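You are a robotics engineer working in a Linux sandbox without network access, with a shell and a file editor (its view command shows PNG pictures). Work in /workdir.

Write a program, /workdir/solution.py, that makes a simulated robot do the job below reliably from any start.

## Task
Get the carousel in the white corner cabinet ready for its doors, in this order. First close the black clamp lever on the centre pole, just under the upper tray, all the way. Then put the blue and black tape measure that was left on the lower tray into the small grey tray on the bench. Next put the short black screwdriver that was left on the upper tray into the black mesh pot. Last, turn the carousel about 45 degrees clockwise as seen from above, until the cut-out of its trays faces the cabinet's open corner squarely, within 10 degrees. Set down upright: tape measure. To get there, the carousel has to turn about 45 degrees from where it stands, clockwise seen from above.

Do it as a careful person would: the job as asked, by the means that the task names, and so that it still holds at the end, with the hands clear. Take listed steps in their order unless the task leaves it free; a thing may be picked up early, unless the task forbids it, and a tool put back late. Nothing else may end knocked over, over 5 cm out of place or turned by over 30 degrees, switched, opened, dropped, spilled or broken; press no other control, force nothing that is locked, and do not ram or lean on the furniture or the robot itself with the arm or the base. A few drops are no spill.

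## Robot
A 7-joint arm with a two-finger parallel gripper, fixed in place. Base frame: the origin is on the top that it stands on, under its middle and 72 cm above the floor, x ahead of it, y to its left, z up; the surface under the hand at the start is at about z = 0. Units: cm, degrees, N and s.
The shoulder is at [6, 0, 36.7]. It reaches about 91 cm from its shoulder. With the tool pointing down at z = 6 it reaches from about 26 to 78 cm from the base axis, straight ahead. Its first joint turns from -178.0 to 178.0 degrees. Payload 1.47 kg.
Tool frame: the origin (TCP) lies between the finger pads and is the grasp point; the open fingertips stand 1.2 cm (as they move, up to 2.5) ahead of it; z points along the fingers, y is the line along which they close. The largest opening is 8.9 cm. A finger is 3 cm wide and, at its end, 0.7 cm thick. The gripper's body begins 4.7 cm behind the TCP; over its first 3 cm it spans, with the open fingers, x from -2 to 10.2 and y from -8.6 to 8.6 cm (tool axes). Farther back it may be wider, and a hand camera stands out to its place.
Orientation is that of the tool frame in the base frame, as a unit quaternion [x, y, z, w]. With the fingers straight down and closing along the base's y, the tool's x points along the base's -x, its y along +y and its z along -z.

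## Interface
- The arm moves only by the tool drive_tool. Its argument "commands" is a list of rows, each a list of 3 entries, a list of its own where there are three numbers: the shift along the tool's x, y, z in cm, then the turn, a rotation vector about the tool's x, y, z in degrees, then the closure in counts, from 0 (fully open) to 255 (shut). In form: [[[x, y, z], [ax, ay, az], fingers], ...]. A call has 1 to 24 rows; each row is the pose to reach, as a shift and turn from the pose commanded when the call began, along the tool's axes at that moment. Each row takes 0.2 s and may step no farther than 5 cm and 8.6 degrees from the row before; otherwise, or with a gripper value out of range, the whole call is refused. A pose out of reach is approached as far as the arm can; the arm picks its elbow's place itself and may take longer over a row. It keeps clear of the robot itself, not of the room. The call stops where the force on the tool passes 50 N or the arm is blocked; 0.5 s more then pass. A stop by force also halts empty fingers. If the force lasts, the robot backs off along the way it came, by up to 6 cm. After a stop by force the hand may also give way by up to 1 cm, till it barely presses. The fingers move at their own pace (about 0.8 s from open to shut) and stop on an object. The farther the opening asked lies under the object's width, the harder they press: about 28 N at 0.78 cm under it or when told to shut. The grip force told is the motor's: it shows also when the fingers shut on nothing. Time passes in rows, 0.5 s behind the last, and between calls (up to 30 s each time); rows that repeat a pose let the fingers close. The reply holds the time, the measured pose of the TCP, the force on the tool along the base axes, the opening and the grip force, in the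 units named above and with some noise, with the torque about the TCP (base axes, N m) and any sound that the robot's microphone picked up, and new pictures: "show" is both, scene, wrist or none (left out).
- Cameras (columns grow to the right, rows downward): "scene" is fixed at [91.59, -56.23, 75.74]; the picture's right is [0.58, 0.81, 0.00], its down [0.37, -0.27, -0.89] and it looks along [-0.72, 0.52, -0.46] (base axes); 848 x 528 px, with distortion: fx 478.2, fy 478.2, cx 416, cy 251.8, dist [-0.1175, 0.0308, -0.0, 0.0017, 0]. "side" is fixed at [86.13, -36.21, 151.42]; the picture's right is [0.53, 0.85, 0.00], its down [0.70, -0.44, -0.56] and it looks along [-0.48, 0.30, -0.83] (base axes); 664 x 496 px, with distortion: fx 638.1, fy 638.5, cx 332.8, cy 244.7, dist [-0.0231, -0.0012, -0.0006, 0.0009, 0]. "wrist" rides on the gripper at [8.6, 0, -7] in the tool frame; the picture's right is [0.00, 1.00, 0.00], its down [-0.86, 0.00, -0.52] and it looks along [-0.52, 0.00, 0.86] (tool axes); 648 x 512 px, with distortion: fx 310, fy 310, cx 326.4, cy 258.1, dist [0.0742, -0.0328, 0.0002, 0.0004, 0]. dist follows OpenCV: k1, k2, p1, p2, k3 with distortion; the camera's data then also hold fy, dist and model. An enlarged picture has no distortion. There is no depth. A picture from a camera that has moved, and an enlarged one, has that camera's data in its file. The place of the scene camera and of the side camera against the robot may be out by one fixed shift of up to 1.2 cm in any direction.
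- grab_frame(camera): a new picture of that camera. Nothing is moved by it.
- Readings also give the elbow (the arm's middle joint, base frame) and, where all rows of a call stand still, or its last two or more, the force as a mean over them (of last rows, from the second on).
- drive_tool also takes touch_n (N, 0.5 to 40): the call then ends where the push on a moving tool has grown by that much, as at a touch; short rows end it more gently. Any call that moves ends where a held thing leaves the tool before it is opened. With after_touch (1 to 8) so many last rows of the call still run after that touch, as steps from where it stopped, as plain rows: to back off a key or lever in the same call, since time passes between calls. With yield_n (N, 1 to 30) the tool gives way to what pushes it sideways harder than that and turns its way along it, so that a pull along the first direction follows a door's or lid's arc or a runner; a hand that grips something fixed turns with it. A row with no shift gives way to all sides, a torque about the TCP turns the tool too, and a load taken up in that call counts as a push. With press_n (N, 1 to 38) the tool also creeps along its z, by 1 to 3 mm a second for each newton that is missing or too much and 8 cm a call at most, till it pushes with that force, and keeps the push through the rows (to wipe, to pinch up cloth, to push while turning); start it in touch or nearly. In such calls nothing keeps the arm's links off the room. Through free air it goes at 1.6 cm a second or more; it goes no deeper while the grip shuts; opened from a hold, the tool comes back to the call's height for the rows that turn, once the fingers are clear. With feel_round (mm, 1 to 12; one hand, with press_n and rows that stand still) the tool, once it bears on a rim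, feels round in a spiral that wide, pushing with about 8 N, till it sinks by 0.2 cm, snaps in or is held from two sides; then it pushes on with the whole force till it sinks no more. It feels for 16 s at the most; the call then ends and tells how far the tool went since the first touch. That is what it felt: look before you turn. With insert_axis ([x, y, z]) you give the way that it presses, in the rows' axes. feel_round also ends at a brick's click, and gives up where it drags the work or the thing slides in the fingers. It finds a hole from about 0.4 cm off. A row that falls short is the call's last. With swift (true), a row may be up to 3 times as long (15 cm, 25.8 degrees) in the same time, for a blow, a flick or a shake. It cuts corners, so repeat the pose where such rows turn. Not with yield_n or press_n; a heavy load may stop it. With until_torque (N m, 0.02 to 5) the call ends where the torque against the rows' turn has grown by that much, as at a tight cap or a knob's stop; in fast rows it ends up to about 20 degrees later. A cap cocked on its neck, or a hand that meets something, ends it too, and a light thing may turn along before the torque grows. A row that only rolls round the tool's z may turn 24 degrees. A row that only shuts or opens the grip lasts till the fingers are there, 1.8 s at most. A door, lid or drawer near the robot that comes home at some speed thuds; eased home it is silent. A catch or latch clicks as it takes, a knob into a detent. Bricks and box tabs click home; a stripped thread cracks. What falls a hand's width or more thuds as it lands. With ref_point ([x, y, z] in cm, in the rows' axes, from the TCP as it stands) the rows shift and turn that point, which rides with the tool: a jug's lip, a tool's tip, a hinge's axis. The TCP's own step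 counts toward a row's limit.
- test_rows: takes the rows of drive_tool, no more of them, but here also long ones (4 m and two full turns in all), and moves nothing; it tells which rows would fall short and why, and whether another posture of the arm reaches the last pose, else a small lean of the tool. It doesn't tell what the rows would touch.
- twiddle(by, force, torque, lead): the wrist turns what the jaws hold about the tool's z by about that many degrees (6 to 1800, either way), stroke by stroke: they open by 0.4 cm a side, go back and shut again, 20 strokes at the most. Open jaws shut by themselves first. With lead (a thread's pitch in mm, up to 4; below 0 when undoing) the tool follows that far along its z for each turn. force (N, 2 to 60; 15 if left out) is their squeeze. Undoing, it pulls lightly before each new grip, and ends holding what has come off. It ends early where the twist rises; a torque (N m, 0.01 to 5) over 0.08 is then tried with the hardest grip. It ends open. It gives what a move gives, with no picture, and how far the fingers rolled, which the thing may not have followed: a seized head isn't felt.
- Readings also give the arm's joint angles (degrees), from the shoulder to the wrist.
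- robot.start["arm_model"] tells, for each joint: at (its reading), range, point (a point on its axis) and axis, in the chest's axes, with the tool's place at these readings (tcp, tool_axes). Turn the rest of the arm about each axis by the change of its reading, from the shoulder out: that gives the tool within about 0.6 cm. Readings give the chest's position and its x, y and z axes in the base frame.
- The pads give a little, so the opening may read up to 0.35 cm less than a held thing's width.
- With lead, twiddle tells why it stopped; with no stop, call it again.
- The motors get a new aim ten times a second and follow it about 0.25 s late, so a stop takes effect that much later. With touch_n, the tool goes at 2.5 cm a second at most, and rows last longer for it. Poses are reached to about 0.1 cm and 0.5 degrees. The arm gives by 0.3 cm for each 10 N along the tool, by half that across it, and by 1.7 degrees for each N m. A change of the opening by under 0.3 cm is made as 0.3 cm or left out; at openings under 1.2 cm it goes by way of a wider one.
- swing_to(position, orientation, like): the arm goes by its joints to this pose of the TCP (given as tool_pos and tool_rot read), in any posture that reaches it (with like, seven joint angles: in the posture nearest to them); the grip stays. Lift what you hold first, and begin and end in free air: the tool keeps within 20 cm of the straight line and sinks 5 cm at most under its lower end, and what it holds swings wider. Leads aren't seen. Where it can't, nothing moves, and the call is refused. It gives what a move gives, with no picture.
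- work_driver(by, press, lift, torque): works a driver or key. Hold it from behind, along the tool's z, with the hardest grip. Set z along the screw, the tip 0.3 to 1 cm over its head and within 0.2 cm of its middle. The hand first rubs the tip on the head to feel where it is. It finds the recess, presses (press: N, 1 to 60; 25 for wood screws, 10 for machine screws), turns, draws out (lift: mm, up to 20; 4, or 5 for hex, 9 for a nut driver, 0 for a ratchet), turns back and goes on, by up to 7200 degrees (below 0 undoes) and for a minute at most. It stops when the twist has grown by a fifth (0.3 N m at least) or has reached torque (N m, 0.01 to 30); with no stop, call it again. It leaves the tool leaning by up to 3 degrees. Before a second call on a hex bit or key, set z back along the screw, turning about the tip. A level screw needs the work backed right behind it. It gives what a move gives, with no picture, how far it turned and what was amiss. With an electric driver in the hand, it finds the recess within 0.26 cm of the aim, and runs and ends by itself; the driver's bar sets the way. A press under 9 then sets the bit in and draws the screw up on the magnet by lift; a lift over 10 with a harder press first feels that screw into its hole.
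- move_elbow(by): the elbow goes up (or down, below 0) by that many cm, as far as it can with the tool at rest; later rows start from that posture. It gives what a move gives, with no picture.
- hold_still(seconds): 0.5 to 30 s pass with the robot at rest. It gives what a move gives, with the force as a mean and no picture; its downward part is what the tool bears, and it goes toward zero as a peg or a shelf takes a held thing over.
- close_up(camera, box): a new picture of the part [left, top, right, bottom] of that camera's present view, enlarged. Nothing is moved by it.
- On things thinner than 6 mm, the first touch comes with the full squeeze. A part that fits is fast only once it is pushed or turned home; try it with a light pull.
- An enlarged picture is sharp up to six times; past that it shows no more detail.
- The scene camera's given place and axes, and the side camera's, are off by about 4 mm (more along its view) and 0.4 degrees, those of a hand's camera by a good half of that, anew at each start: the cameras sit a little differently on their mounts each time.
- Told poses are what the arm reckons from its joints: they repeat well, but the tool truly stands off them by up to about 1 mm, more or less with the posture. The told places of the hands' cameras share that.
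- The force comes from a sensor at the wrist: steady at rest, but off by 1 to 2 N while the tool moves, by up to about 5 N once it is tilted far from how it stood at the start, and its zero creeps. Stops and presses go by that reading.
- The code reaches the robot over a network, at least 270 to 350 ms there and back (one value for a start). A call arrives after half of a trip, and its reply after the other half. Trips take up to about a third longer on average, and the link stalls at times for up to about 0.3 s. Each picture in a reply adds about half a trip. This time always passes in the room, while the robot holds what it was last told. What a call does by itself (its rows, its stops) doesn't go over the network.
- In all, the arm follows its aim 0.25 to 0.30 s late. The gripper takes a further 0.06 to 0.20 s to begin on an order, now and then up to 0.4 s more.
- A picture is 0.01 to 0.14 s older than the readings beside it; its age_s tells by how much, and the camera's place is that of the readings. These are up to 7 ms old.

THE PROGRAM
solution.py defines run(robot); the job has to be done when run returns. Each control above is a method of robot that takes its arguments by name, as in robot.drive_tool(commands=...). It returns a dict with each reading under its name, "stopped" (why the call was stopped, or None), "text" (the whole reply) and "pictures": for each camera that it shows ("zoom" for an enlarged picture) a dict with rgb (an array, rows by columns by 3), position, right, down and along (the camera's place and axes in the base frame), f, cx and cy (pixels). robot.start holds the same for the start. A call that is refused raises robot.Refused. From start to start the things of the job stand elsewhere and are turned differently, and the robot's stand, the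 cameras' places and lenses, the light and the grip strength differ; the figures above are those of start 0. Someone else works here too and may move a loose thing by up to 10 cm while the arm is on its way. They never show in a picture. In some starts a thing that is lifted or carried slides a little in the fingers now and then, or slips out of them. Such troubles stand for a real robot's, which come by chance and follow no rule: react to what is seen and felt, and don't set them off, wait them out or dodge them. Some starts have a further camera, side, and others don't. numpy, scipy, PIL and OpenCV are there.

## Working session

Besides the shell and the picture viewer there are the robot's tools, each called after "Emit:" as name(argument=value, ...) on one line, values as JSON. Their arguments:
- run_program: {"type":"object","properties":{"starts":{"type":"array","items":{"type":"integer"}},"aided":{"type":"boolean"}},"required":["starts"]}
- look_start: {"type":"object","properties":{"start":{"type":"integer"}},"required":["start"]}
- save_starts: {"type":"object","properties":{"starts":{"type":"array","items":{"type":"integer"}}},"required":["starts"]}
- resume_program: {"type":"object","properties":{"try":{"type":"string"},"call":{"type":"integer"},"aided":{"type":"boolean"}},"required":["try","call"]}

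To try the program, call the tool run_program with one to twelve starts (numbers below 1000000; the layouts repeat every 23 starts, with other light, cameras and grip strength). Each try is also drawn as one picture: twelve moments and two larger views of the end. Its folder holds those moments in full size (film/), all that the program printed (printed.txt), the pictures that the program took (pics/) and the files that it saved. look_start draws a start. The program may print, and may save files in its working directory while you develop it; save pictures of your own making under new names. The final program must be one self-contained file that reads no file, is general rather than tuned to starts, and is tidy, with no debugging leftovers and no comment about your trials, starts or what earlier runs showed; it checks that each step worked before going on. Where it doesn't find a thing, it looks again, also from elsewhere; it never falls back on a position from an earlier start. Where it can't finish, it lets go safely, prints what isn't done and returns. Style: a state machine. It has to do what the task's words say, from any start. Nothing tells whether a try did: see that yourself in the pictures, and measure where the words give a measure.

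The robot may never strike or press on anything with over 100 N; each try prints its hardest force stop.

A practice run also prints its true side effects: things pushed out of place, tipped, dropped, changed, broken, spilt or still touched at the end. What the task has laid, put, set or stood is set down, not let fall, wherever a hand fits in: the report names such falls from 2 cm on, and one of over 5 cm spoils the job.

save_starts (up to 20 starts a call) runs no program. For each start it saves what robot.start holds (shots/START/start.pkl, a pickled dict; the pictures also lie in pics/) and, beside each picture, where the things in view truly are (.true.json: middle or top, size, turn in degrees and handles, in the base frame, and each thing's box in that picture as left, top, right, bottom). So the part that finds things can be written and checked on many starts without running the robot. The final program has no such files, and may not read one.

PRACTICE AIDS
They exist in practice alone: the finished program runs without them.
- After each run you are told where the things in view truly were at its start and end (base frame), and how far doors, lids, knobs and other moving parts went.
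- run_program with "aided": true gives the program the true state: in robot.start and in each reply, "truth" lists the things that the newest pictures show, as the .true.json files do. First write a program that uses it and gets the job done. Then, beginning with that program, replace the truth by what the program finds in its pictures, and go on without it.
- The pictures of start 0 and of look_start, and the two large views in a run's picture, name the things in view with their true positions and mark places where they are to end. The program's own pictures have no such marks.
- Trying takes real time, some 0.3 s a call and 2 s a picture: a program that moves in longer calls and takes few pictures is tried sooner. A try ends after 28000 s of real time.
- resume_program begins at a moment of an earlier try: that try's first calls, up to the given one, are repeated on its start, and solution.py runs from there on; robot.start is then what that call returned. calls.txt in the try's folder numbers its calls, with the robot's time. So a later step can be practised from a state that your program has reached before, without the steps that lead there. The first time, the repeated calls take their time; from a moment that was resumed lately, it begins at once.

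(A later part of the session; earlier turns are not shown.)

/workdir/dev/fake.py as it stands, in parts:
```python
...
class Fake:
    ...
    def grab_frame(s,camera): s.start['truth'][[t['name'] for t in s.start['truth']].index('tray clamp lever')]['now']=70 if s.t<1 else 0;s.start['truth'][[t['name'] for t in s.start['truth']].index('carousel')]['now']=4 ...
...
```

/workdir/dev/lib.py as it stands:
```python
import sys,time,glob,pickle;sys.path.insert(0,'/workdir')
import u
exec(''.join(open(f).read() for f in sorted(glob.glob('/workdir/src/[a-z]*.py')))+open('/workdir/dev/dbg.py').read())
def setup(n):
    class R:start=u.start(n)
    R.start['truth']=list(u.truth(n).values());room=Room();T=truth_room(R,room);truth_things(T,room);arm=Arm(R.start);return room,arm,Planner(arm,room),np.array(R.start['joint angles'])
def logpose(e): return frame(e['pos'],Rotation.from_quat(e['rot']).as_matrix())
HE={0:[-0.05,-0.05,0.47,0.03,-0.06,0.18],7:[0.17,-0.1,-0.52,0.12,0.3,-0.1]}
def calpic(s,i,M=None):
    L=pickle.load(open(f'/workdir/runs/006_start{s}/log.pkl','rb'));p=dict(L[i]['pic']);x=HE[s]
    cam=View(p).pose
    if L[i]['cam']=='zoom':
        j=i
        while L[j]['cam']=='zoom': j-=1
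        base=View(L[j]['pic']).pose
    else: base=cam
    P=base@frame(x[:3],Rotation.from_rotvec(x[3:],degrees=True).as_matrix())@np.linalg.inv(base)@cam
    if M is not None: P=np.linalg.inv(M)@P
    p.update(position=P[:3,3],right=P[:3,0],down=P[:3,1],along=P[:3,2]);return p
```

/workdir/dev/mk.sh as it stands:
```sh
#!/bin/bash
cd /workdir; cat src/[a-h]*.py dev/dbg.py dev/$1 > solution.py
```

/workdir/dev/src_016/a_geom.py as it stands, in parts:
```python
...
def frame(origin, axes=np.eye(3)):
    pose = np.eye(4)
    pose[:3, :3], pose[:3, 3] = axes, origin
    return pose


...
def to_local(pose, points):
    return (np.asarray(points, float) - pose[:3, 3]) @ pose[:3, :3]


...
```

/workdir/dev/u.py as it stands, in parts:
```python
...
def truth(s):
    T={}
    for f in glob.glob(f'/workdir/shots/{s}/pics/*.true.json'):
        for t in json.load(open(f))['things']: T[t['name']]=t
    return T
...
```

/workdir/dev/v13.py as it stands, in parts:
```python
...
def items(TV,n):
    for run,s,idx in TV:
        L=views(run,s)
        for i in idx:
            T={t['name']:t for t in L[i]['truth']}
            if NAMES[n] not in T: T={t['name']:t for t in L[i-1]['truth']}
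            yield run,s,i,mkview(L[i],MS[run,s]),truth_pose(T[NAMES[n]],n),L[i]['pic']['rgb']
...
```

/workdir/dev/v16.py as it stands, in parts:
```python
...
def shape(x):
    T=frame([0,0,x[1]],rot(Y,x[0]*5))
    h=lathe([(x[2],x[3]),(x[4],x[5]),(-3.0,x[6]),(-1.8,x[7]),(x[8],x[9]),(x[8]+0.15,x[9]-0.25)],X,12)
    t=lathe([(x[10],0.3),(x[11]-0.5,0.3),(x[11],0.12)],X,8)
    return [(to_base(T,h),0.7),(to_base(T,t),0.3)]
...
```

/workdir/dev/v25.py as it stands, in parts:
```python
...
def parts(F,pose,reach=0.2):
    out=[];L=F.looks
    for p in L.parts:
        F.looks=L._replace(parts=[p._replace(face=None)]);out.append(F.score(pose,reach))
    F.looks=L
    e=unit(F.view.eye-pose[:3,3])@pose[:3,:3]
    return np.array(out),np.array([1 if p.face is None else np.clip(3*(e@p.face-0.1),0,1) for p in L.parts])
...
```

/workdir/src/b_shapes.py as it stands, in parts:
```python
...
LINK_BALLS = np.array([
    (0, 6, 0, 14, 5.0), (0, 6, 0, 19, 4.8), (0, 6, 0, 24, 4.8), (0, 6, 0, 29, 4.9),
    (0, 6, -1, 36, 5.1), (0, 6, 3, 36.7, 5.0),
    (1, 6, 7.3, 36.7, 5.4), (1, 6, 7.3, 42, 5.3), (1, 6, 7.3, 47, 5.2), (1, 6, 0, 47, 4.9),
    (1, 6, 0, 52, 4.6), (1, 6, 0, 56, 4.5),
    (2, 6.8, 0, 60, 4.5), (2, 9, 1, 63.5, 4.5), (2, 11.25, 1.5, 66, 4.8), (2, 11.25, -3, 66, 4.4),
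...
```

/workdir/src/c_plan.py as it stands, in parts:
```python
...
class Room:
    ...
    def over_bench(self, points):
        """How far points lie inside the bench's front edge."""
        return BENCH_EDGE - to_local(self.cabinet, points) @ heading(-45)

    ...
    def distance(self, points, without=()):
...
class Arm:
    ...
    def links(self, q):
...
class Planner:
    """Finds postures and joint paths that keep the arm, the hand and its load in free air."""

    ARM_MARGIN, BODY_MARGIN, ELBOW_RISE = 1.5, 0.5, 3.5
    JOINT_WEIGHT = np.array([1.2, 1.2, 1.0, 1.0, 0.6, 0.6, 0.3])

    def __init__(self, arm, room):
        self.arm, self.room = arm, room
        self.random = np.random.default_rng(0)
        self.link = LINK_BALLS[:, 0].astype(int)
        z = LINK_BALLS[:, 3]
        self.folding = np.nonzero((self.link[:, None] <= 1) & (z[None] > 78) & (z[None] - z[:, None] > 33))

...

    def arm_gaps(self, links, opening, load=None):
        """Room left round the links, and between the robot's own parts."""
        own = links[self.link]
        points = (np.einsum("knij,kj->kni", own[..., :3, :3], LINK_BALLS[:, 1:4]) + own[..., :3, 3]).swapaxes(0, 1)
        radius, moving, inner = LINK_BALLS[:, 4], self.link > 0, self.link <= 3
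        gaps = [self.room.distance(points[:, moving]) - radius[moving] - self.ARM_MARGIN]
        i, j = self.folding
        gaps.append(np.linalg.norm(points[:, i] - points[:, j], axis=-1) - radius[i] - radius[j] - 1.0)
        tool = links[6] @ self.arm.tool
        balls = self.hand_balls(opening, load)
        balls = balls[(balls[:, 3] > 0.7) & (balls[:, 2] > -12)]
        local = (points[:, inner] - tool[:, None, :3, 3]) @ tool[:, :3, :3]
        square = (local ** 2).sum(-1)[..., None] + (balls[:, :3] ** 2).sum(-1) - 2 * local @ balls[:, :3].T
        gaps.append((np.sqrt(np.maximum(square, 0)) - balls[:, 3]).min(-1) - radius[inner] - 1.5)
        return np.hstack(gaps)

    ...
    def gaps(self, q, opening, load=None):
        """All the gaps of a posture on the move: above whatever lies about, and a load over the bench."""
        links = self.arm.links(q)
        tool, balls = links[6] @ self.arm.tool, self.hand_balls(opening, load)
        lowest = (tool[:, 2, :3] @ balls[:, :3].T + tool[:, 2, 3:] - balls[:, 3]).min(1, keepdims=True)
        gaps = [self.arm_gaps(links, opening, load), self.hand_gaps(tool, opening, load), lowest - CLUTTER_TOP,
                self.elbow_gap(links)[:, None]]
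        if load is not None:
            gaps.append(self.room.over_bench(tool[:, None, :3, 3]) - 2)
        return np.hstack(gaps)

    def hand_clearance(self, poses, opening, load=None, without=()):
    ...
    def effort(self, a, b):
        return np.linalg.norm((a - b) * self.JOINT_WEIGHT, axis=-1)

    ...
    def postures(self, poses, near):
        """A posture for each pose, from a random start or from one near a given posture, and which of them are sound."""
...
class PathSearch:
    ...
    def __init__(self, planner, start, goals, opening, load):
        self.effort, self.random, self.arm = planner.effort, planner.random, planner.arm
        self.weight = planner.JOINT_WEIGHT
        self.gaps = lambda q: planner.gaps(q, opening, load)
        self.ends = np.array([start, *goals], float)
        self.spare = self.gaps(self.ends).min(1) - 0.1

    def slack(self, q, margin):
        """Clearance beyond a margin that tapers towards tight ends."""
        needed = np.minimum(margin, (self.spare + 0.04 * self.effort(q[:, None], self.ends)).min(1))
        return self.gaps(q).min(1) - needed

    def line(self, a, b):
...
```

```bash
cd /workdir/dev; cat m2.py; OMP_NUM_THREADS=1 python m2.py ../runs/017_start4 55 65 tape 2>&1 | cut -c1-200 | tail -30; cat m3.py | head -40
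```

```text
from lib import *
np.set_printoptions(precision=1,suppress=True,linewidth=200)
r=sys.argv[1];n=int(r.split('start')[1]);room,arm,pl,q0=setup(n%23);room.lever_opening=0
M=pickle.load(open(f'../runs/{r}/moves.pkl','rb'));a,b=int(sys.argv[2]),int(sys.argv[3]);prev=None;name_=sys.argv[4];P=room.things.pop(name_);load=None;pp=None
for k,name,args,rep in M:
    q=np.array(rep['joint angles']);pose=frame(rep['tool_pos'],Rotation.from_quat(rep['tool_rot']).as_matrix())
    if a<=k<=b:
        if rep['grasp_force']>10 and load is None and rep['grip_width']>1: load=carried(name_,np.linalg.inv(P)@pose)
        if rep['grasp_force']<10: load=None
        line=np.linspace(prev,q,25);w=rep['grip_width']
        G=pl.hand_gaps(arm.pose(line),w,load);A=pl.arm_clearance(line,w,load)+1.5
        i,j=np.unravel_index(G.argmin(),G.shape);B=pl.hand_balls(w,load)[j]
        st=pl.hand_clearance(np.array(between(pp,pose,0.5,2)),w,load).min()
        print(k,name[:5],'arm %.1f hand %.1f at %d/25'%(A.min(),G.min(),i),B,'cab',to_local(room.cabinet,to_base(arm.pose(line[i])[0],B[:3])),'straight %.1f'%st,'effort %.0f'%pl.effort(prev,q))
    prev=q;pp=pose
55 swing arm 2.7 hand -1.9 at 0/25 [-1.2  1.6  9.6  1.6] cab [ 21.1 -16.9   9.1] straight -1.7 effort 16
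56 swing arm 3.5 hand 0.0 at 0/25 [-4.8  3.8  5.9  0.3] cab [23.3 -7.6  9.7] straight 0.0 effort 17
57 swing arm 3.1 hand 1.2 at 0/25 [-5.1  1.3  5.6  0.3] cab [30.9 -6.3 10.9] straight 1.2 effort 7
58 swing arm 2.8 hand 1.7 at 0/25 [-5.1  1.3  5.6  0.3] cab [32.2 -3.6 11.4] straight 1.9 effort 7
59 swing arm 3.3 hand 1.1 at 24/25 [-4.8  3.8  5.9  0.3] cab [29.7  6.2 13.8] straight 1.1 effort 3
60 swing arm 3.6 hand -1.4 at 20/25 [-2.2  1.9  7.9  1.6] cab [31.7  7.9 14.2] straight -1.5 effort 7
61 swing arm 6.4 hand -1.8 at 5/25 [-1.2  1.6  9.6  1.6] cab [32.3  7.9 13.3] straight -1.7 effort 7
62 swing arm 10.4 hand -1.1 at 24/25 [-1.8  0.3 11.2  0.3] cab [57.  26.1  5. ] straight -1.1 effort 26
63 swing arm 15.9 hand -1.2 at 24/25 [-1.8  0.3 11.2  0.3] cab [60.2 26.5  4.9] straight -1.1 effort 4
64 swing arm 15.2 hand -1.6 at 10/25 [-1.8  0.3 11.2  0.3] cab [69.3 24.9  4.5] straight -1.1 effort 27
65 swing arm 11.5 hand -1.0 at 9/25 [-1.8  0.3 11.2  0.3] cab [87.2 17.1  5.1] straight -0.8 effort 24
from lib import *
np.set_printoptions(precision=0,suppress=True,linewidth=200)
room,arm,pl,q0=setup(0);rows=[]
def elb(q): l=arm.links(q);return l[3,:,:3,:3]@arm.points[3]+l[3,:,:3,3]
for f in sorted(glob.glob('../runs/*/moves.pkl')):
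    prev=None
    for k,name,args,rep in pickle.load(open(f,'rb')):
        q=np.array(rep['joint angles'])
        if name=='swing_to' and prev is not None and 'like' in args and not (rep['stopped'] and 'left' in rep['stopped']):
            like=np.array(args['like']);line=np.linspace(prev,like,9);e=elb(line);rise=arm.elbow_rise(arm.links(line))
            rows.append((f[8:-10],k,pl.effort(q,like),pl.effort(prev,like),e[-1,2]-e[0,2],e[-1,2],rise[0],rise[-1],arm.elbow_rise(arm.links(q))[0],elb(q)[0,2]-e[0,2],prev,like,q,rep['stopped']))
        prev=q
print(len(rows),np.percentile([r[2] for r in rows],[50,75,90,95,99]))
for r in rows:
    if r[2]>13: print(r[0],r[1],'dev %.0f eff %.0f drop %.1f z %.1f rise %.1f->%.1f got %.1f gotdrop %.1f'%r[2:10],r[10],r[11],r[12],'S' if r[13] else '')
print('ok with big drop:')
for r in sorted([r for r in rows if r[2]<=13],key=lambda r:r[4])[:6]+sorted([r for r in rows if r[2]<=13 and r[4]<-4],key=lambda r:r[7])[:12]: print(r[0],r[1],'dev %.0f eff %.0f drop %.1f z %.1f rise %.1f->%.1f got %.1f gotdrop %.1f'%r[2:10])
pickle.dump(rows,open('/tmp/sw.pkl','wb'))
```

```bash
cd /workdir/dev; OMP_NUM_THREADS=1 python m2.py 017_start4 53 65 tape 2>&1 | cut -c1-200 | tail -30; awk '/tape: pick/{f=1} f' ../runs/017_start12/full.txt | cut -c1-150 | head -30
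```

```text
53 drive arm 4.6 hand -0.1 at 0/25 [-0.9 -1.2  5.8  0.3] cab [ 24.5 -14.5   9.6] straight -0.1 effort 0
54 drive arm 2.7 hand -0.1 at 0/25 [-0.9  1.3  5.8  0.3] cab [ 22.  -14.    9.6] straight 0.4 effort 4
55 swing arm 2.7 hand 1.9 at 0/25 [-0.9 -1.2  5.8  0.3] cab [ 24.4 -14.6  11.6] straight 2.0 effort 16
56 swing arm 3.5 hand 2.8 at 0/25 [-4.9  1.3  0.6  0.3] cab [27.  -4.1 12.5] straight 2.8 effort 17
57 swing arm 3.1 hand 2.6 at 17/25 [-4.2  0.  -8.8  2.4] cab [37.4  6.5 19. ] straight 2.6 effort 7
58 swing arm 2.8 hand 2.2 at 24/25 [-4.9  1.3  0.6  0.3] cab [34.3  5.5 15.4] straight 2.3 effort 7
59 swing arm 3.3 hand 1.5 at 19/25 [-4.9 -1.2  0.6  0.3] cab [36.5  7.  15.8] straight 1.4 effort 3
60 swing arm 3.6 hand 1.4 at 24/25 [-0.9 -1.2  5.8  0.3] cab [35.6  8.  15.7] straight 1.4 effort 7
61 swing arm 6.4 hand 1.3 at 3/25 [-0.9 -1.2  5.8  0.3] cab [36.2  8.4 15.4] straight 1.3 effort 7
62 swing arm 10.4 hand 1.7 at 1/25 [ 0.   5.8 -4.9  1.2] cab [39.8 22.3 20.9] straight 1.8 effort 26
63 swing arm 15.9 hand 1.8 at 13/25 [-0.9 -1.2  5.8  0.3] cab [61.9 27.5  9.5] straight 1.7 effort 4
64 swing arm 15.2 hand 2.1 at 0/25 [-0.7  0.   4.   1.6] cab [62.9 29.1 11.2] straight 2.1 effort 27
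65 swing arm 11.5 hand 3.1 at 8/25 [-0.9 -1.2  5.8  0.3] cab [90.1 18.8  9.2] straight 3.4 effort 24
tape: pick
    study True
    cab [21.09 69.29] yaw -89.80 turn 44.80 mount [ 0.18  0.12 -0.27 -0.09  0.23  0.  ] true [21.2, 69.3] 45.2
    spot tape [14.  56.4 12.8] 178 score 0.93 err [-0.17  0.14  0.05] yaw 0.3 tilt 1
    grasp w 7.0 twist 0 flat True lean 60 cam 1.0 staged False 16.6s
  #49 drive 105.5 1 [28.68, 26.46, 25.3] F [0.7, -1.5, -0.5] w 8.88 0.1  
  #50 swing 109.4 [-28, 69, 48, 144, -137, -27, 36] dev 4.4 [11.22, 33.41, 19.35] 8.88 [1.3, -1.7, -0.7]  
  #51 swing 111.8 [-27, 81, 59, 148, -142, -4, 56] dev 5.7 [6.7, 38.42, 19.33] 8.88 [1.1, -1.9, -0.6]  
  #52 swing 113.3 [-25, 85, 64, 147, -149, 12, 63] dev 4.8 [7.64, 42.37, 17.82] 8.88 [0.9, -1.5, -0.4]  
  #53 swing 115.0 [-18, 91, 69, 145, -165, 42, 71] dev 1.3 [13.82, 48.71, 15.11] 8.88 [1.2, -1.6, -0.5]  
    spot tape [14.  56.2 12.8] 177 score 0.78 err [-0.17 -0.06  0.05] yaw -1.3 tilt 1
  #55 drive 119.8 8 [14.01, 55.45, 13.88] F [1.4, -1.7, 0.0] w 8.88 0.1  
  #56 drive 121.8 1 [14.02, 55.44, 13.9] F [1.3, -1.8, -0.1] w 7.2 27.8  
  #57 drive 123.5 4 [13.91, 55.52, 15.89] F [1.4, -1.4, -3.2] w 7.2 27.7  
tape: place
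  #58 swing 129.3 [-37, 88, 78, 144, -151, 47, 76] dev 0.4 [32.87, 43.73, 18.96] 7.2 [1.5, -1.3, -2.7]  
  #59 swing 131.1 [-68, 81, 82, 155, -141, 48, 83] dev 0.5 [42.54, 27.0, 19.78] 7.2 [1.3, -0.9, -2.9]  
  #60 swing 132.7 [-84, 76, 81, 151, -137, 69, 104] dev 1.8 [52.57, 2.54, 14.74] 7.2 [0.7, -0.2, -2.4]  
  #61 swing 134.4 [-101, 71, 80, 147, -132, 90, 125] dev 3.1 [46.75, -24.0, 14.12] 7.2 [0.1, -0.1, -2.2]  
  #62 swing 135.8 [-109, 67, 76, 145, -125, 108, 140] dev 4.0 [32.5, -36.23, 13.75] 7.2 [-0.4, -0.3, -2.5]  
  #63 swing 137.1 [-110, 67, 75, 144, -124, 111, 143] dev 4.7 [29.15, -37.59, 13.84] 7.2 [0.2, 0.2, -2.4]  
  #65 drive 140.0 7 [36.26, -30.55, 16.8] F [-0.3, 0.2, -2.7] w 7.2 27.6  
    spot bin [ 28.7 -38.1   0. ] 69 score 0.74 err [-0.08  0.07  0.  ] yaw 0.2 tilt None
    inhand [-0.1   0.07  0.22] 
  #67 drive 143.1 8 [29.13, -37.61, 13.79] F [0.2, 0.5, -2.6] w 7.2 27.2  
  #68 drive 144.5 2 [29.07, -37.4, 13.85] F [0.0, -0.2, -2.6] w 7.2 27.6  
  #69 drive 148.8 17 [28.93, -37.47, 6.21] F [-0.3, -0.1, -2.4] w 7.2 28.0  
  #70 drive 151.6 18 [29.0, -37.43, 5.34] F [-0.4, 0.3, -2.5] w 7.2 27.7 stopped in row 9: the force on the tool changed by as much a 
  #71 drive 152.9 1 [28.91, -37.37, 5.32] F [0.1, 0.0, 0.2] w 8.64 0.0  
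  #72 drive 156.1 11 [29.06, -37.41, 13.8] F [0.1, 0.0, -0.2] w 8.64 0.2  
```

```bash
cd /workdir/dev; ls ../runs/017_start4 ../runs/017_start4/film; python - <<'E'
import pickle
M=pickle.load(open('../runs/017_start4/moves.pkl','rb'))
for k,name,args,rep in M:
    if 54<=k<=66: print(k,name,rep['t'],rep['contact_force'],rep['torque'],rep['grip_width'],rep.get('sound'),[x for x in rep.keys()] if k==54 else '')
L=pickle.load(open('../runs/017_start4/log.pkl','rb'))
for i,e in enumerate(L):
    if 45<=e['n']<=92:
        T={t['name']:t for t in e['truth'] or []}
        print(i,e['n'],e['tag'],e['cam'],T.get('carousel',{}).get('now'),{k:v for k,v in T.get('tape measure',{}).items() if k in('centre','yaw','tilt')})
E
```

```text
../runs/017_start4:
calls.txt
film
film.png
full.txt
log.pkl
moves.pkl
pics
printed.txt
solution.py

../runs/017_start4/film:
00_0s.png
01_32s.png
02_60s.png
03_106s.png
04_151s.png
05_214s.png
06_284s.png
07_398s.png
08_549s.png
09_731s.png
10_813s.png
11_934s.png
54 drive_tool 97.0 [0.1, -1.2, 0.8] [0.07, -0.16, -0.16] 3.19 None ['stopped', 'text', 't', 'tool_pos', 'tool_rot', 'contact_force', 'torque', 'grip_width', 'grasp_force', 'joint angles', 'elbow', "joints allow a turn about the tool's z of", 'chest position', 'chest axes']
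55 swing_to 105.6 [-0.6, -1.3, -1.7] [0.06, -0.2, -0.19] 3.19 None 
56 swing_to 106.9 [-0.2, -1.3, -1.3] [0.01, -0.21, -0.18] 3.19 None 
57 swing_to 108.3 [-0.2, -1.4, -1.4] [0.02, -0.22, -0.19] 3.19 None 
58 swing_to 109.5 [-0.3, -1.6, -2.1] [0.04, -0.13, -0.19] 3.19 None 
59 swing_to 110.7 [-0.7, -1.4, -1.4] [-0.03, -0.22, -0.21] 3.19 None 
60 swing_to 111.8 [-0.1, -2.1, -2.4] [-0.03, -0.16, -0.18] 3.19 None 
61 swing_to 113.0 [-0.4, -0.9, 7.6] [0.27, 0.31, -0.09] 3.19 None 
62 swing_to 114.5 [-0.3, -0.8, -2.1] [-0.03, -0.15, -0.07] 3.19 None 
63 swing_to 115.7 [-0.2, -1.0, -2.0] [0.01, -0.14, -0.09] 3.19 None 
64 swing_to 117.3 [-0.3, -0.6, -1.5] [-0.12, -0.18, -0.07] 3.19 None 
65 swing_to 118.7 [-0.9, -1.3, -1.9] [-0.07, -0.17, -0.15] 3.19 None 
18 45 find tape wrist 44.7 {'centre': [10.0, 45.4, 12.7], 'yaw': 168.0, 'tilt': 1}
19 46 find tape zoom 44.7 {'centre': [10.0, 45.4, 12.7], 'yaw': 168.0, 'tilt': 1}
20 51 confirm tape wrist 44.7 {'centre': [10.0, 45.4, 12.7], 'yaw': 168.0, 'tilt': 1}
21 66 peek bin wrist 67.4 {'centre': [33.5, -30.6, 13.6], 'yaw': -52.0, 'tilt': 95}
22 68 confirm bin wrist 67.4 {'centre': [33.1, -41.4, 15.3], 'yaw': 98.0, 'tilt': 72}
23 77 tape_is_in_bin  wrist 67.4 {'centre': [33.8, -30.9, 3.8], 'yaw': -51.0, 'tilt': 101}
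24 78 tape_is_in_bin  zoom 67.4 {'centre': [33.8, -30.9, 3.8], 'yaw': -51.0, 'tilt': 101}
25 79 tape_is_in_bin  zoom 67.4 {'centre': [33.8, -30.9, 3.8], 'yaw': -51.0, 'tilt': 101}
26 80 tape_is_in_bin  zoom 67.4 {'centre': [33.8, -30.9, 3.8], 'yaw': -51.0, 'tilt': 101}
27 82 tape_is_in_bin  wrist 67.4 {'centre': [33.8, -30.9, 3.8], 'yaw': -51.0, 'tilt': 101}
28 83 tape_is_in_bin  zoom 67.4 {'centre': [33.8, -30.9, 3.8], 'yaw': -51.0, 'tilt': 101}
29 84 tape_is_in_bin  zoom 67.4 {'centre': [33.8, -30.9, 3.8], 'yaw': -51.0, 'tilt': 101}
30 85 tape_is_in_bin  zoom 67.4 {'centre': [33.8, -30.9, 3.8], 'yaw': -51.0, 'tilt': 101}
31 87 tape_is_in_bin  wrist 67.4 {'centre': [33.8, -30.9, 3.8], 'yaw': -51.0, 'tilt': 101}
32 88 tape_is_in_bin  zoom 67.4 {'centre': [33.8, -30.9, 3.8], 'yaw': -51.0, 'tilt': 101}
33 89 tape_is_in_bin  zoom 67.4 {'centre': [33.8, -30.9, 3.8], 'yaw': -51.0, 'tilt': 101}
34 90 tape_is_in_bin  zoom 67.4 {'centre': [33.8, -30.9, 3.8], 'yaw': -51.0, 'tilt': 101}
35 92 find tape wrist 67.4 {'centre': [33.8, -30.9, 3.8], 'yaw': -51.0, 'tilt': 101}
```

```bash
cd /workdir/dev; python - <<'E'
import pickle,cv2,numpy as np
L=pickle.load(open('../runs/017_start4/log.pkl','rb'))
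T=[cv2.resize(np.ascontiguousarray(L[i]['pic']['rgb'][...,::-1]),(648,512)) for i in (20,21,23)]
T.append(cv2.resize(cv2.imread('../runs/017_start4/film/03_106s.png'),(648,512)))
cv2.imwrite('../m.png',np.vstack([np.hstack(T[:2]),np.hstack(T[2:])]))
E
```

```text
(no output)
```

View /workdir/m.png

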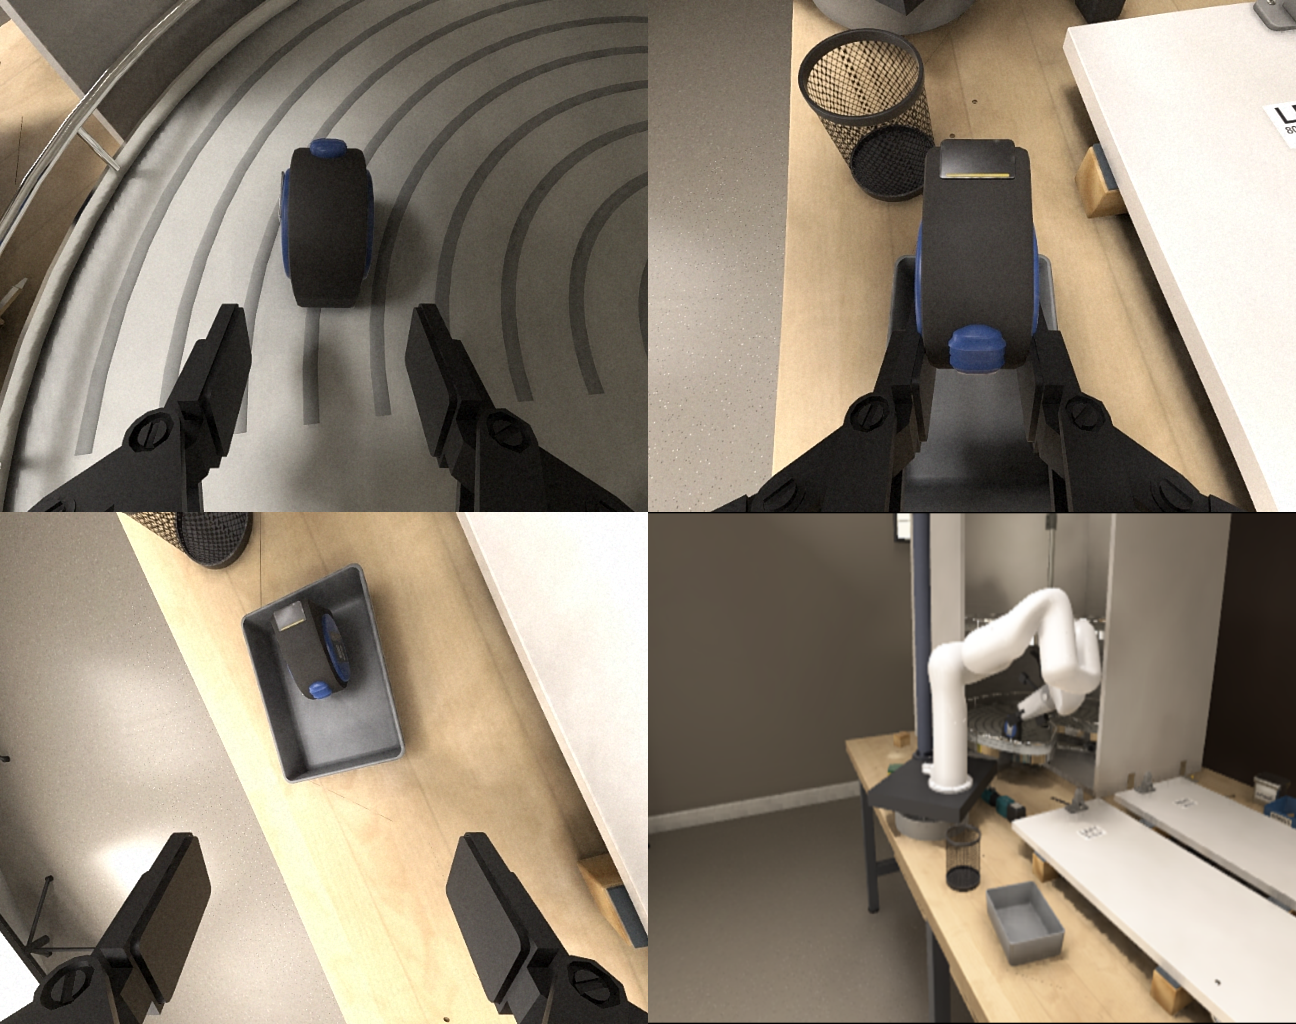

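```bash
cd /workdir/dev; cat > /tmp/a.py <<'E'
import sys;sys.path.insert(0,'/workdir/dev')
from lib import *
np.set_printoptions(precision=1,suppress=True,linewidth=200)
room,arm,pl,q0=setup(4)
for t in u.truth(4).values():
    c=t.get('centre') or t.get('top')
    print(t['name'],to_local(room.cabinet,c) if c else None,t.get('size'),[k for k in t if k not in('name','centre','size','box','yaw','tilt')])
print(open('../runs/017_start4/printed.txt').read()[-1500:])
E
python /tmp/a.py; sed -n 55,64p ../runs/017_start4/calls.txt
```

```text
tray clamp lever [ 6.3 -7.  30.8] None ['handles', 'moves', 'axis', 'pivot', 'now', 'shut_open']
tape measure [ 23.9 -11.1  12.7] [7.2, 3.2, 6.7] ['foot_top_z']
grey fittings tray [102.4  13.8   0.3] [9.4, 13.4] ['top']
stubby screwdriver [16.1 -9.3 42.6] [9.5, 3.6, 3.3] ['foot_top_z', 'handles']
pen pot [91.6 -2.9  4.9] [8.0, 8.0, 9.8] ['foot_top_z']
carousel [-2.  -2.4 16.2] None ['handles', 'moves', 'axis', 'pivot', 'now', 'shut_open']
upper left door holder [21.   2.9 82.1] None ['moves', 'axis', 'pivot', 'now', 'shut_open']
upper carousel tray [-3.2 -3.2 40. ] None ['handles', 'moves', 'axis', 'now', 'shut_open']
    inhand [2.5  0.05 1.66] !!! slid
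  setback: the tape was not found
  setback: the tape was not found
  setback: the tape was not found
  setback: the tape was not found
  setback: the tape was not found
  setback: the tape was not found
  setback: the tape was not found
Not done: putting the tape measure into the grey tray; putting the screwdriver into the pot; turning the carousel square

55 105.6 s swing_to
56 106.9 s swing_to
57 108.3 s swing_to
58 109.5 s swing_to
59 110.7 s swing_to
60 111.8 s swing_to
61 113.0 s swing_to
62 114.5 s swing_to
63 115.7 s swing_to
64 117.3 s swing_to
```

```bash
cd /workdir/dev; python - <<'E'
import pickle,cv2,numpy as np
L=pickle.load(open('../runs/017_start4/log.pkl','rb'))
a=cv2.resize(np.ascontiguousarray(L[18]['pic']['rgb'][...,::-1]),None,fx=1.5,fy=1.5)
f=cv2.imread('../runs/017_start4/film/03_106s.png');print(f.shape)
h,w=f.shape[:2];b=cv2.resize(f[int(.25*h):int(.6*h),int(.45*w):int(.8*w)],(972,768),interpolation=cv2.INTER_CUBIC)
cv2.imwrite('../m.png',np.hstack([a,b]))
E
```

```text
(400, 640, 3)
```

View /workdir/m.png

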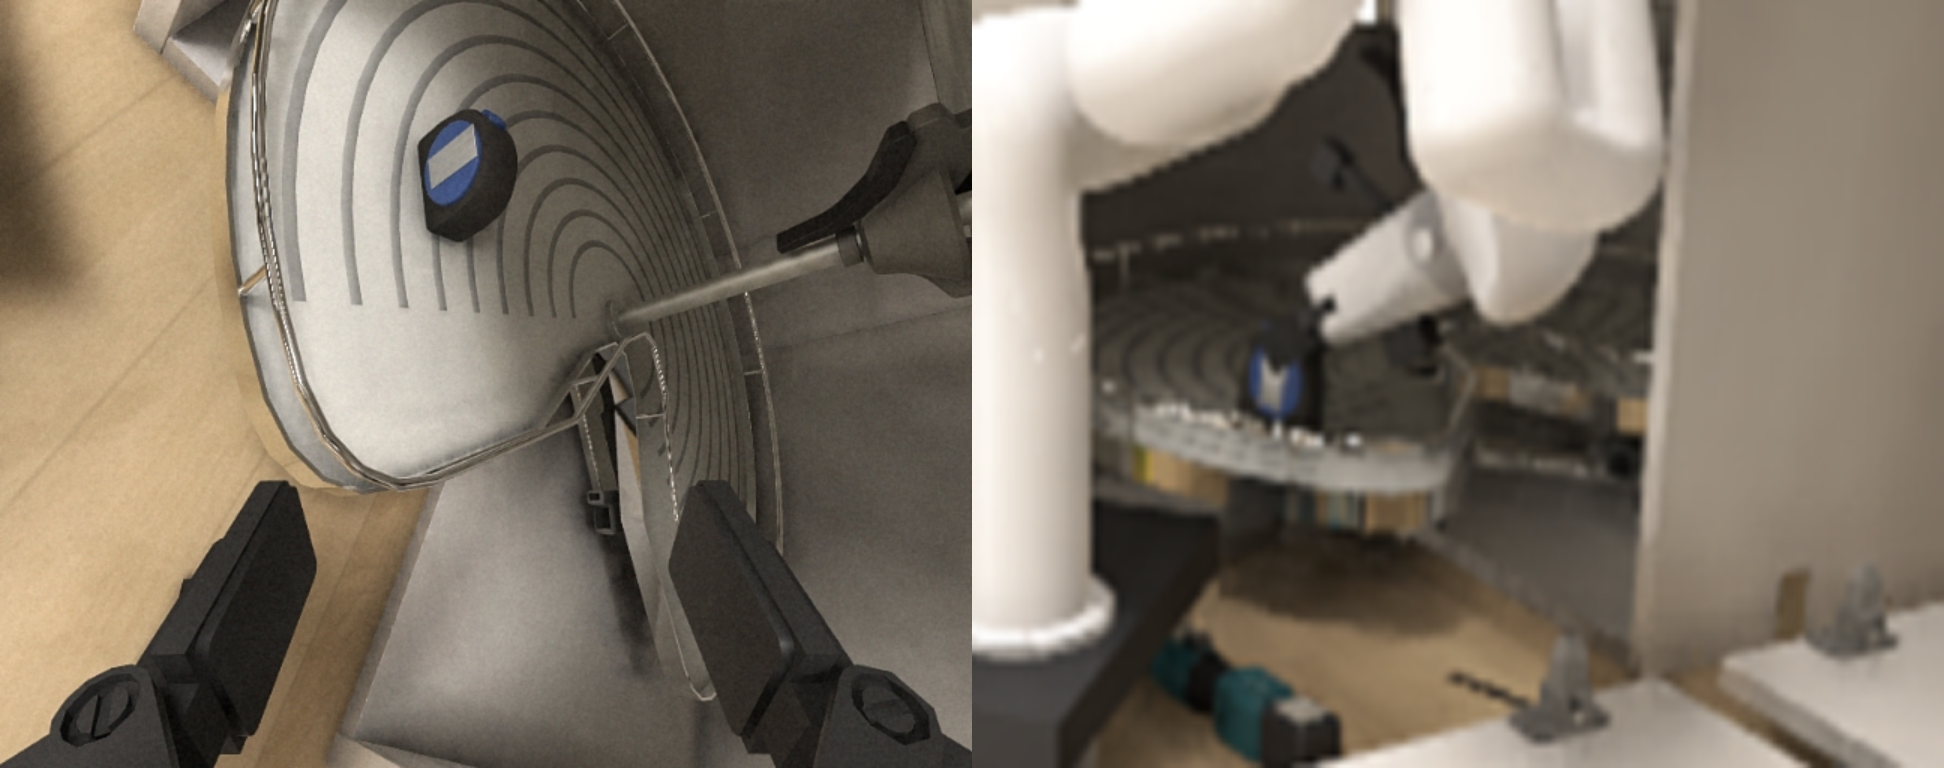

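```bash
cd /workdir; cat > dev/probe.py <<'E'
def run(robot):
    r=robot.grab_frame(camera='wrist');s=robot.start
    P=frame(s['tool_pos'],Rotation.from_quat(s['tool_rot']).as_matrix())
    T={t['name']:t for t in r['truth']}
    t=T['tape measure'];print('tool',s['tool_pos'],'in tool',to_local(P,t['centre']).round(2),t['centre'],t['yaw'],t.get('tilt'),T.get('carousel',{}).get('now'))
E
bash dev/mk.sh probe.py
```

```text
(no output)
```

Emit:
resume_program(try="017_start4", call=60, aided=true)

```text
start 4: the program ran to its end; ended at 112 s after 1 calls; force stops 0; side effects: tape is still touched; picture: runs/018_start4/film.png
truly, at the start (base frame, cm): tray clamp lever middle [14.2, 63.0, 30.8], turned to 70.0 degrees (shut 0.0, open 70.0); tape measure middle [10.1, 45.4, 12.7], turned 169.0 degrees; grey fittings tray top [35.0, -33.1, 0.3], turned -145.0 degrees; stubby screwdriver middle [11.9, 53.2, 42.6], turned 104.0 degrees; pen pot middle [18.3, -22.3, 4.9], turned -67.0 degrees; carousel middle [18.8, 71.3, 16.2], turned to 45.0 degrees (shut 0.0, open 360.0); upper left door holder middle [24.1, 48.3, 82.1], turned to 18.0 degrees (shut 0.0, open 19.0); upper carousel tray middle [18.0, 72.5, 40.0], slid to -7.0 (shut 0.0, open 12.0)
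truly, at the end (base frame, cm): tray clamp lever middle [19.3, 65.2, 31.4], turned to 0.0 degrees (shut 0.0, open 70.0); tape measure middle [31.3, 33.6, 17.5], turned 152.0 degrees; grey fittings tray top [35.0, -33.1, 0.3], turned -145.0 degrees; stubby screwdriver middle [19.0, 50.8, 42.6], turned 127.0 degrees; pen pot middle [18.3, -22.3, 4.9], turned -67.0 degrees; carousel middle [18.2, 70.3, 16.2], turned to 68.2 degrees (shut 0.0, open 360.0); hex key middle [36.1, 26.2, 0.3], turned -25.0 degrees; lower left door holder middle [32.2, 51.1, 5.4], turned to 18.0 degrees (shut 0.0, open 19.0); screwdriver reverse button middle [14.0, 15.3, 4.3], slid to -0.0 (shut 0.0, open 0.3); screwdriver forward button middle [12.3, 16.6, 4.3], slid to -0.0 (shut 0.0, open 0.3); cordless screwdriver middle [15.9, 13.9, 2.1], turned 53.0 degrees; screwdriver battery middle [22.0, 9.3, 2.1], turned 53.0 degrees; screwdriver bit holder middle [8.2, 19.6, 2.1], turned to 0.0 degrees (shut 0.0, open 360.0); padded batten middle [46.3, -3.9, 2.3], turned -46.0 degrees; padded batten middle [70.7, 20.5, 2.3], turned -44.0 degrees
truly, parts that move: tray clamp lever turns from 0 (shut) to 70 (open) degrees: 70 at the start, -0 to 70 on the way, 0 at the end; carousel turns from 0 (shut) to 360 (open) degrees: 45 at the start, 44.7 to 68.2 on the way, 68.2 at the end; upper left door holder turns from 0 (shut) to 19 (open) degrees: 18 at the start, 18 to 18 on the way, 18 at the end; upper carousel tray slides from 0 (shut) to 120 (open) mm: -70 at the start, -70 to -70 on the way, -70 at the end; upper right door holder turns from 0 (shut) to 19 (open) degrees: 18 at the start, 18 to 18 on the way, 18 at the end; screwdriver reverse button slides from 0 (shut) to 3 (open) mm: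 -0 at the start, -0 to -0 on the way, -0 at the end; screwdriver bit holder turns from 0 (shut) to 360 (open) degrees: 0 at the start, 0 to 0 on the way, 0 at the end; lower left door holder turns from 0 (shut) to 19 (open) degrees: 18 at the start, 18 to 18 on the way, 18 at the end
tool [33.26, 31.85, 19.73] in tool [-0.57  0.17  3.34] [31.4, 33.6, 17.5] 152.0 33 65.6
```

Emit:
resume_program(try="017_start4", call=57, aided=true)

```text
start 4: the program ran to its end; ended at 109 s after 1 calls; force stops 0; side effects: tape is still touched; picture: runs/019_start4/film.png
truly, at the start (base frame, cm): tray clamp lever middle [14.2, 63.0, 30.8], turned to 70.0 degrees (shut 0.0, open 70.0); tape measure middle [10.1, 45.4, 12.7], turned 169.0 degrees; grey fittings tray top [35.0, -33.1, 0.3], turned -145.0 degrees; stubby screwdriver middle [11.9, 53.2, 42.6], turned 104.0 degrees; pen pot middle [18.3, -22.3, 4.9], turned -67.0 degrees; carousel middle [18.8, 71.3, 16.2], turned to 45.0 degrees (shut 0.0, open 360.0); upper left door holder middle [24.1, 48.3, 82.1], turned to 18.0 degrees (shut 0.0, open 19.0); upper carousel tray middle [18.0, 72.5, 40.0], slid to -7.0 (shut 0.0, open 12.0)
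truly, at the end (base frame, cm): tray clamp lever middle [17.8, 66.3, 31.4], turned to 0.0 degrees (shut 0.0, open 70.0); tape measure middle [18.0, 35.7, 15.7], turned 157.0 degrees; grey fittings tray top [35.0, -33.1, 0.3], turned -145.0 degrees; stubby screwdriver middle [11.8, 53.2, 42.6], turned 103.0 degrees; pen pot middle [18.3, -22.3, 4.9], turned -67.0 degrees; carousel middle [18.8, 71.4, 16.2], turned to 44.7 degrees (shut 0.0, open 360.0); lower left door holder middle [24.0, 48.3, 5.4], turned to 18.0 degrees (shut 0.0, open 19.0); screwdriver forward button middle [12.3, 16.6, 4.3], slid to -0.0 (shut 0.0, open 0.3); screwdriver reverse button middle [14.0, 15.3, 4.3], slid to -0.0 (shut 0.0, open 0.3); screwdriver bit holder middle [8.2, 19.6, 2.1], turned to 0.0 degrees (shut 0.0, open 360.0); cordless screwdriver middle [15.9, 13.9, 2.1], turned 53.0 degrees; hex key middle [36.1, 26.2, 0.3], turned -25.0 degrees; screwdriver battery middle [22.0, 9.3, 2.1], turned 53.0 degrees; lower right door holder middle [42.2, 66.3, 5.4], turned to 18.0 degrees (shut 0.0, open 19.0); upper carousel tray middle [18.0, 72.5, 40.0], slid to -7.0 (shut 0.0, open 12.0)
truly, parts that move: tray clamp lever turns from 0 (shut) to 70 (open) degrees: 70 at the start, -0 to 70 on the way, 0 at the end; carousel turns from 0 (shut) to 360 (open) degrees: 45 at the start, 44.7 to 45 on the way, 44.7 at the end; upper left door holder turns from 0 (shut) to 19 (open) degrees: 18 at the start, 18 to 18 on the way, 18 at the end; upper carousel tray slides from 0 (shut) to 120 (open) mm: -70 at the start, -70 to -70 on the way, -70 at the end; upper right door holder turns from 0 (shut) to 19 (open) degrees: 18 at the start, 18 to 18 on the way, 18 at the end; screwdriver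 reverse button slides from 0 (shut) to 3 (open) mm: -0 at the start, -0 to -0 on the way, -0 at the end; screwdriver bit holder turns from 0 (shut) to 360 (open) degrees: 0 at the start, 0 to 0 on the way, 0 at the end; lower left door holder turns from 0 (shut) to 19 (open) degrees: 18 at the start, 18 to 18 on the way, 18 at the end
tool [19.44, 35.07, 18.6] in tool [-1.85  0.03  2.89] [17.9, 35.7, 15.6] 157.0 9 44.7
```

```bash
cd /workdir; cp -r src dev/src_017; python - <<'E'
import re
p='src/c_plan.py';s=open(p).read()
s=s.replace('''    ARM_MARGIN, BODY_MARGIN, ELBOW_RISE = 1.5, 0.5, 3.5
''','''    ARM_MARGIN, BODY_MARGIN, ELBOW_RISE, SAG = 1.5, 0.5, 3.5, 2.2
''')
s=s.replace('''        """All the gaps of a posture on the move: above whatever lies about, and a load over the bench."""
''','''        """The gaps of postures on the move, by kind. A load stays over the bench and has room to slide down."""
''')
s=s.replace('''            gaps.append(self.room.over_bench(tool[:, None, :3, 3]) - 2)
        return np.hstack(gaps)
''','''            sagged = load[:, :3] @ tool[:, :3, :3].swapaxes(1, 2) + tool[:, None, :3, 3] - self.SAG * Z
            gaps += [self.room.distance(sagged) - load[:, 3], self.room.over_bench(tool[:, None, :3, 3]) - 2]
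        return gaps
''')
s=s.replace('''        self.gaps = lambda q: planner.gaps(q, opening, load)
        self.ends = np.array([start, *goals], float)
        self.spare = self.gaps(self.ends).min(1) - 0.1

    def slack(self, q, margin):
        """Clearance beyond a margin that tapers towards tight ends."""
        needed = np.minimum(margin, (self.spare + 0.04 * self.effort(q[:, None], self.ends)).min(1))
        return self.gaps(q).min(1) - needed
''','''        self.gaps = lambda q: np.hstack(planner.gaps(q, opening, load))
        self.least_gaps = lambda q: np.array([kind.min(1) for kind in planner.gaps(q, opening, load)])
        self.ends = np.array([start, *goals], float)
        self.spare = self.least_gaps(self.ends)[:, None] - 0.1

    def slack(self, q, margin):
        """Clearance beyond a margin. For each kind of gap, the margin tapers towards an end where that gap is tight."""
        needed = np.minimum(margin, (self.spare + 0.04 * self.effort(q[:, None], self.ends)).min(2))
        return (self.least_gaps(q) - needed).min(0)
''')
s=s.replace('''    def arm_gaps(self, links, opening, load=None):
        """Room left round the links, and between the robot's own parts."""
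        own = links[self.link]
        points = (np.einsum("knij,kj->kni", own[..., :3, :3], LINK_BALLS[:, 1:4]) + own[..., :3, 3]).swapaxes(0, 1)
''','''    def link_points(self, links):
        own = links[self.link]
        return (np.einsum("knij,kj->kni", own[..., :3, :3], LINK_BALLS[:, 1:4]) + own[..., :3, 3]).swapaxes(0, 1)

    def apart(self, a, b):
        """How far the arm's links lie from each other in two postures."""
        return np.linalg.norm(np.subtract(*self.link_points(self.arm.links([a, b]))), axis=1).max()

    def arm_gaps(self, links, opening, load=None):
        """Room left round the links, and between the robot's own parts."""
        points = self.link_points(links)
''')
open(p,'w').write(s)
E
cd dev; cat > /tmp/a.py <<'E'
import sys;sys.path.insert(0,'/workdir/dev')
from lib import *
room,arm,pl,q0=setup(0)
R=pickle.load(open('/tmp/sw.pkl','rb'))
A=np.array([(r[2],pl.apart(r[11],r[12]),abs(r[11][1])) for r in R])
for lo,hi in ((0,3),(3,6),(6,10),(10,14),(14,25),(25,400)):
    m=(A[:,0]>=lo)&(A[:,0]<hi)
    for nm,k in (('sing',m&(A[:,2]<15)),('other',m&(A[:,2]>=15))):
        if k.any(): print(lo,hi,nm,k.sum(),np.percentile(A[k,1],[0,50,90,100]).round(1))
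E
OMP_NUM_THREADS=1 python /tmp/a.py; cat g8.py
```

```text
0 3 sing 102 [0.  0.2 0.3 0.6]
0 3 other 723 [0.  0.3 0.7 1.1]
3 6 sing 62 [0.3 0.4 0.6 1.4]
3 6 other 233 [0.3 1.1 1.5 2.1]
6 10 sing 22 [0.5 0.7 0.9 1.5]
6 10 other 55 [0.6 1.8 2.3 2.8]
10 14 sing 11 [0.8 1.1 1.1 1.2]
10 14 other 8 [1.8 1.9 3.8 4.5]
14 25 sing 10 [1.2 1.4 1.6 1.8]
14 25 other 8 [2.9 7.1 8.1 8.2]
25 400 other 21 [ 4.9 11.3 12.9 31.2]
import os
from lib import *
from multiprocessing import Pool
cv2.setNumThreads(1)
def one(a):
    n,name=a
    room,arm,pl,q0=setup(n);room.lever_opening=0;S=Strategist(pl);t0=time.time()
    if name=='driver': room.things['tape']=room.things['bin']@frame(3.65*Z)
    P=room.things[name];c=np.linalg.inv(room.cabinet)@P;o='%2d %s (%.0f %.0f) yaw %4.0f '%(n,name,c[0,3],c[1,3],bearing(c[:3,0]))
    for k in range(3):
        try: g,first,st=S.transfer(name,q0)
        except Setback as e: o+=' FAIL';break
        T=pick_course(room.things[name],g)[3];room_=pl.hand_clearance(np.array(pick_course(room.things[name],g)[:4]),S.gape(g)).min()
        last=arm.reach(pick_course(room.things[name],g)[-1],first)[0][0]
        P=room.things.pop(name);w=S.places(name,st or S.goals(name),g,last,bool(st));goal=w[0][0]@np.linalg.inv(g.tool)
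        o+='| w%.0f tw%d lean %.0f cam%+d gap %.1f -> tool %.0f '%(g.width,g.twist,np.degrees(np.arccos(-T[2,2])),np.sign(T[2,0]),room_,np.degrees(np.arccos(-w[0][0][2,2])))
        if not st:
            o+='gap %.2f tip %.1f'%(pl.hand_clearance(w[0][0],g.width+RELEASE_GAP[name]),to_base(goal,4.8*X)[2]);break
        o+='STAGED';room.things[name]=goal
    return o+' %.1fs'%(time.time()-t0)
if __name__=='__main__':
    for r in Pool(2).imap(one,[(n,k) for k in sys.argv[1:] for n in eval(os.environ.get("N","range(23)"))]): print(r,flush=True)
```

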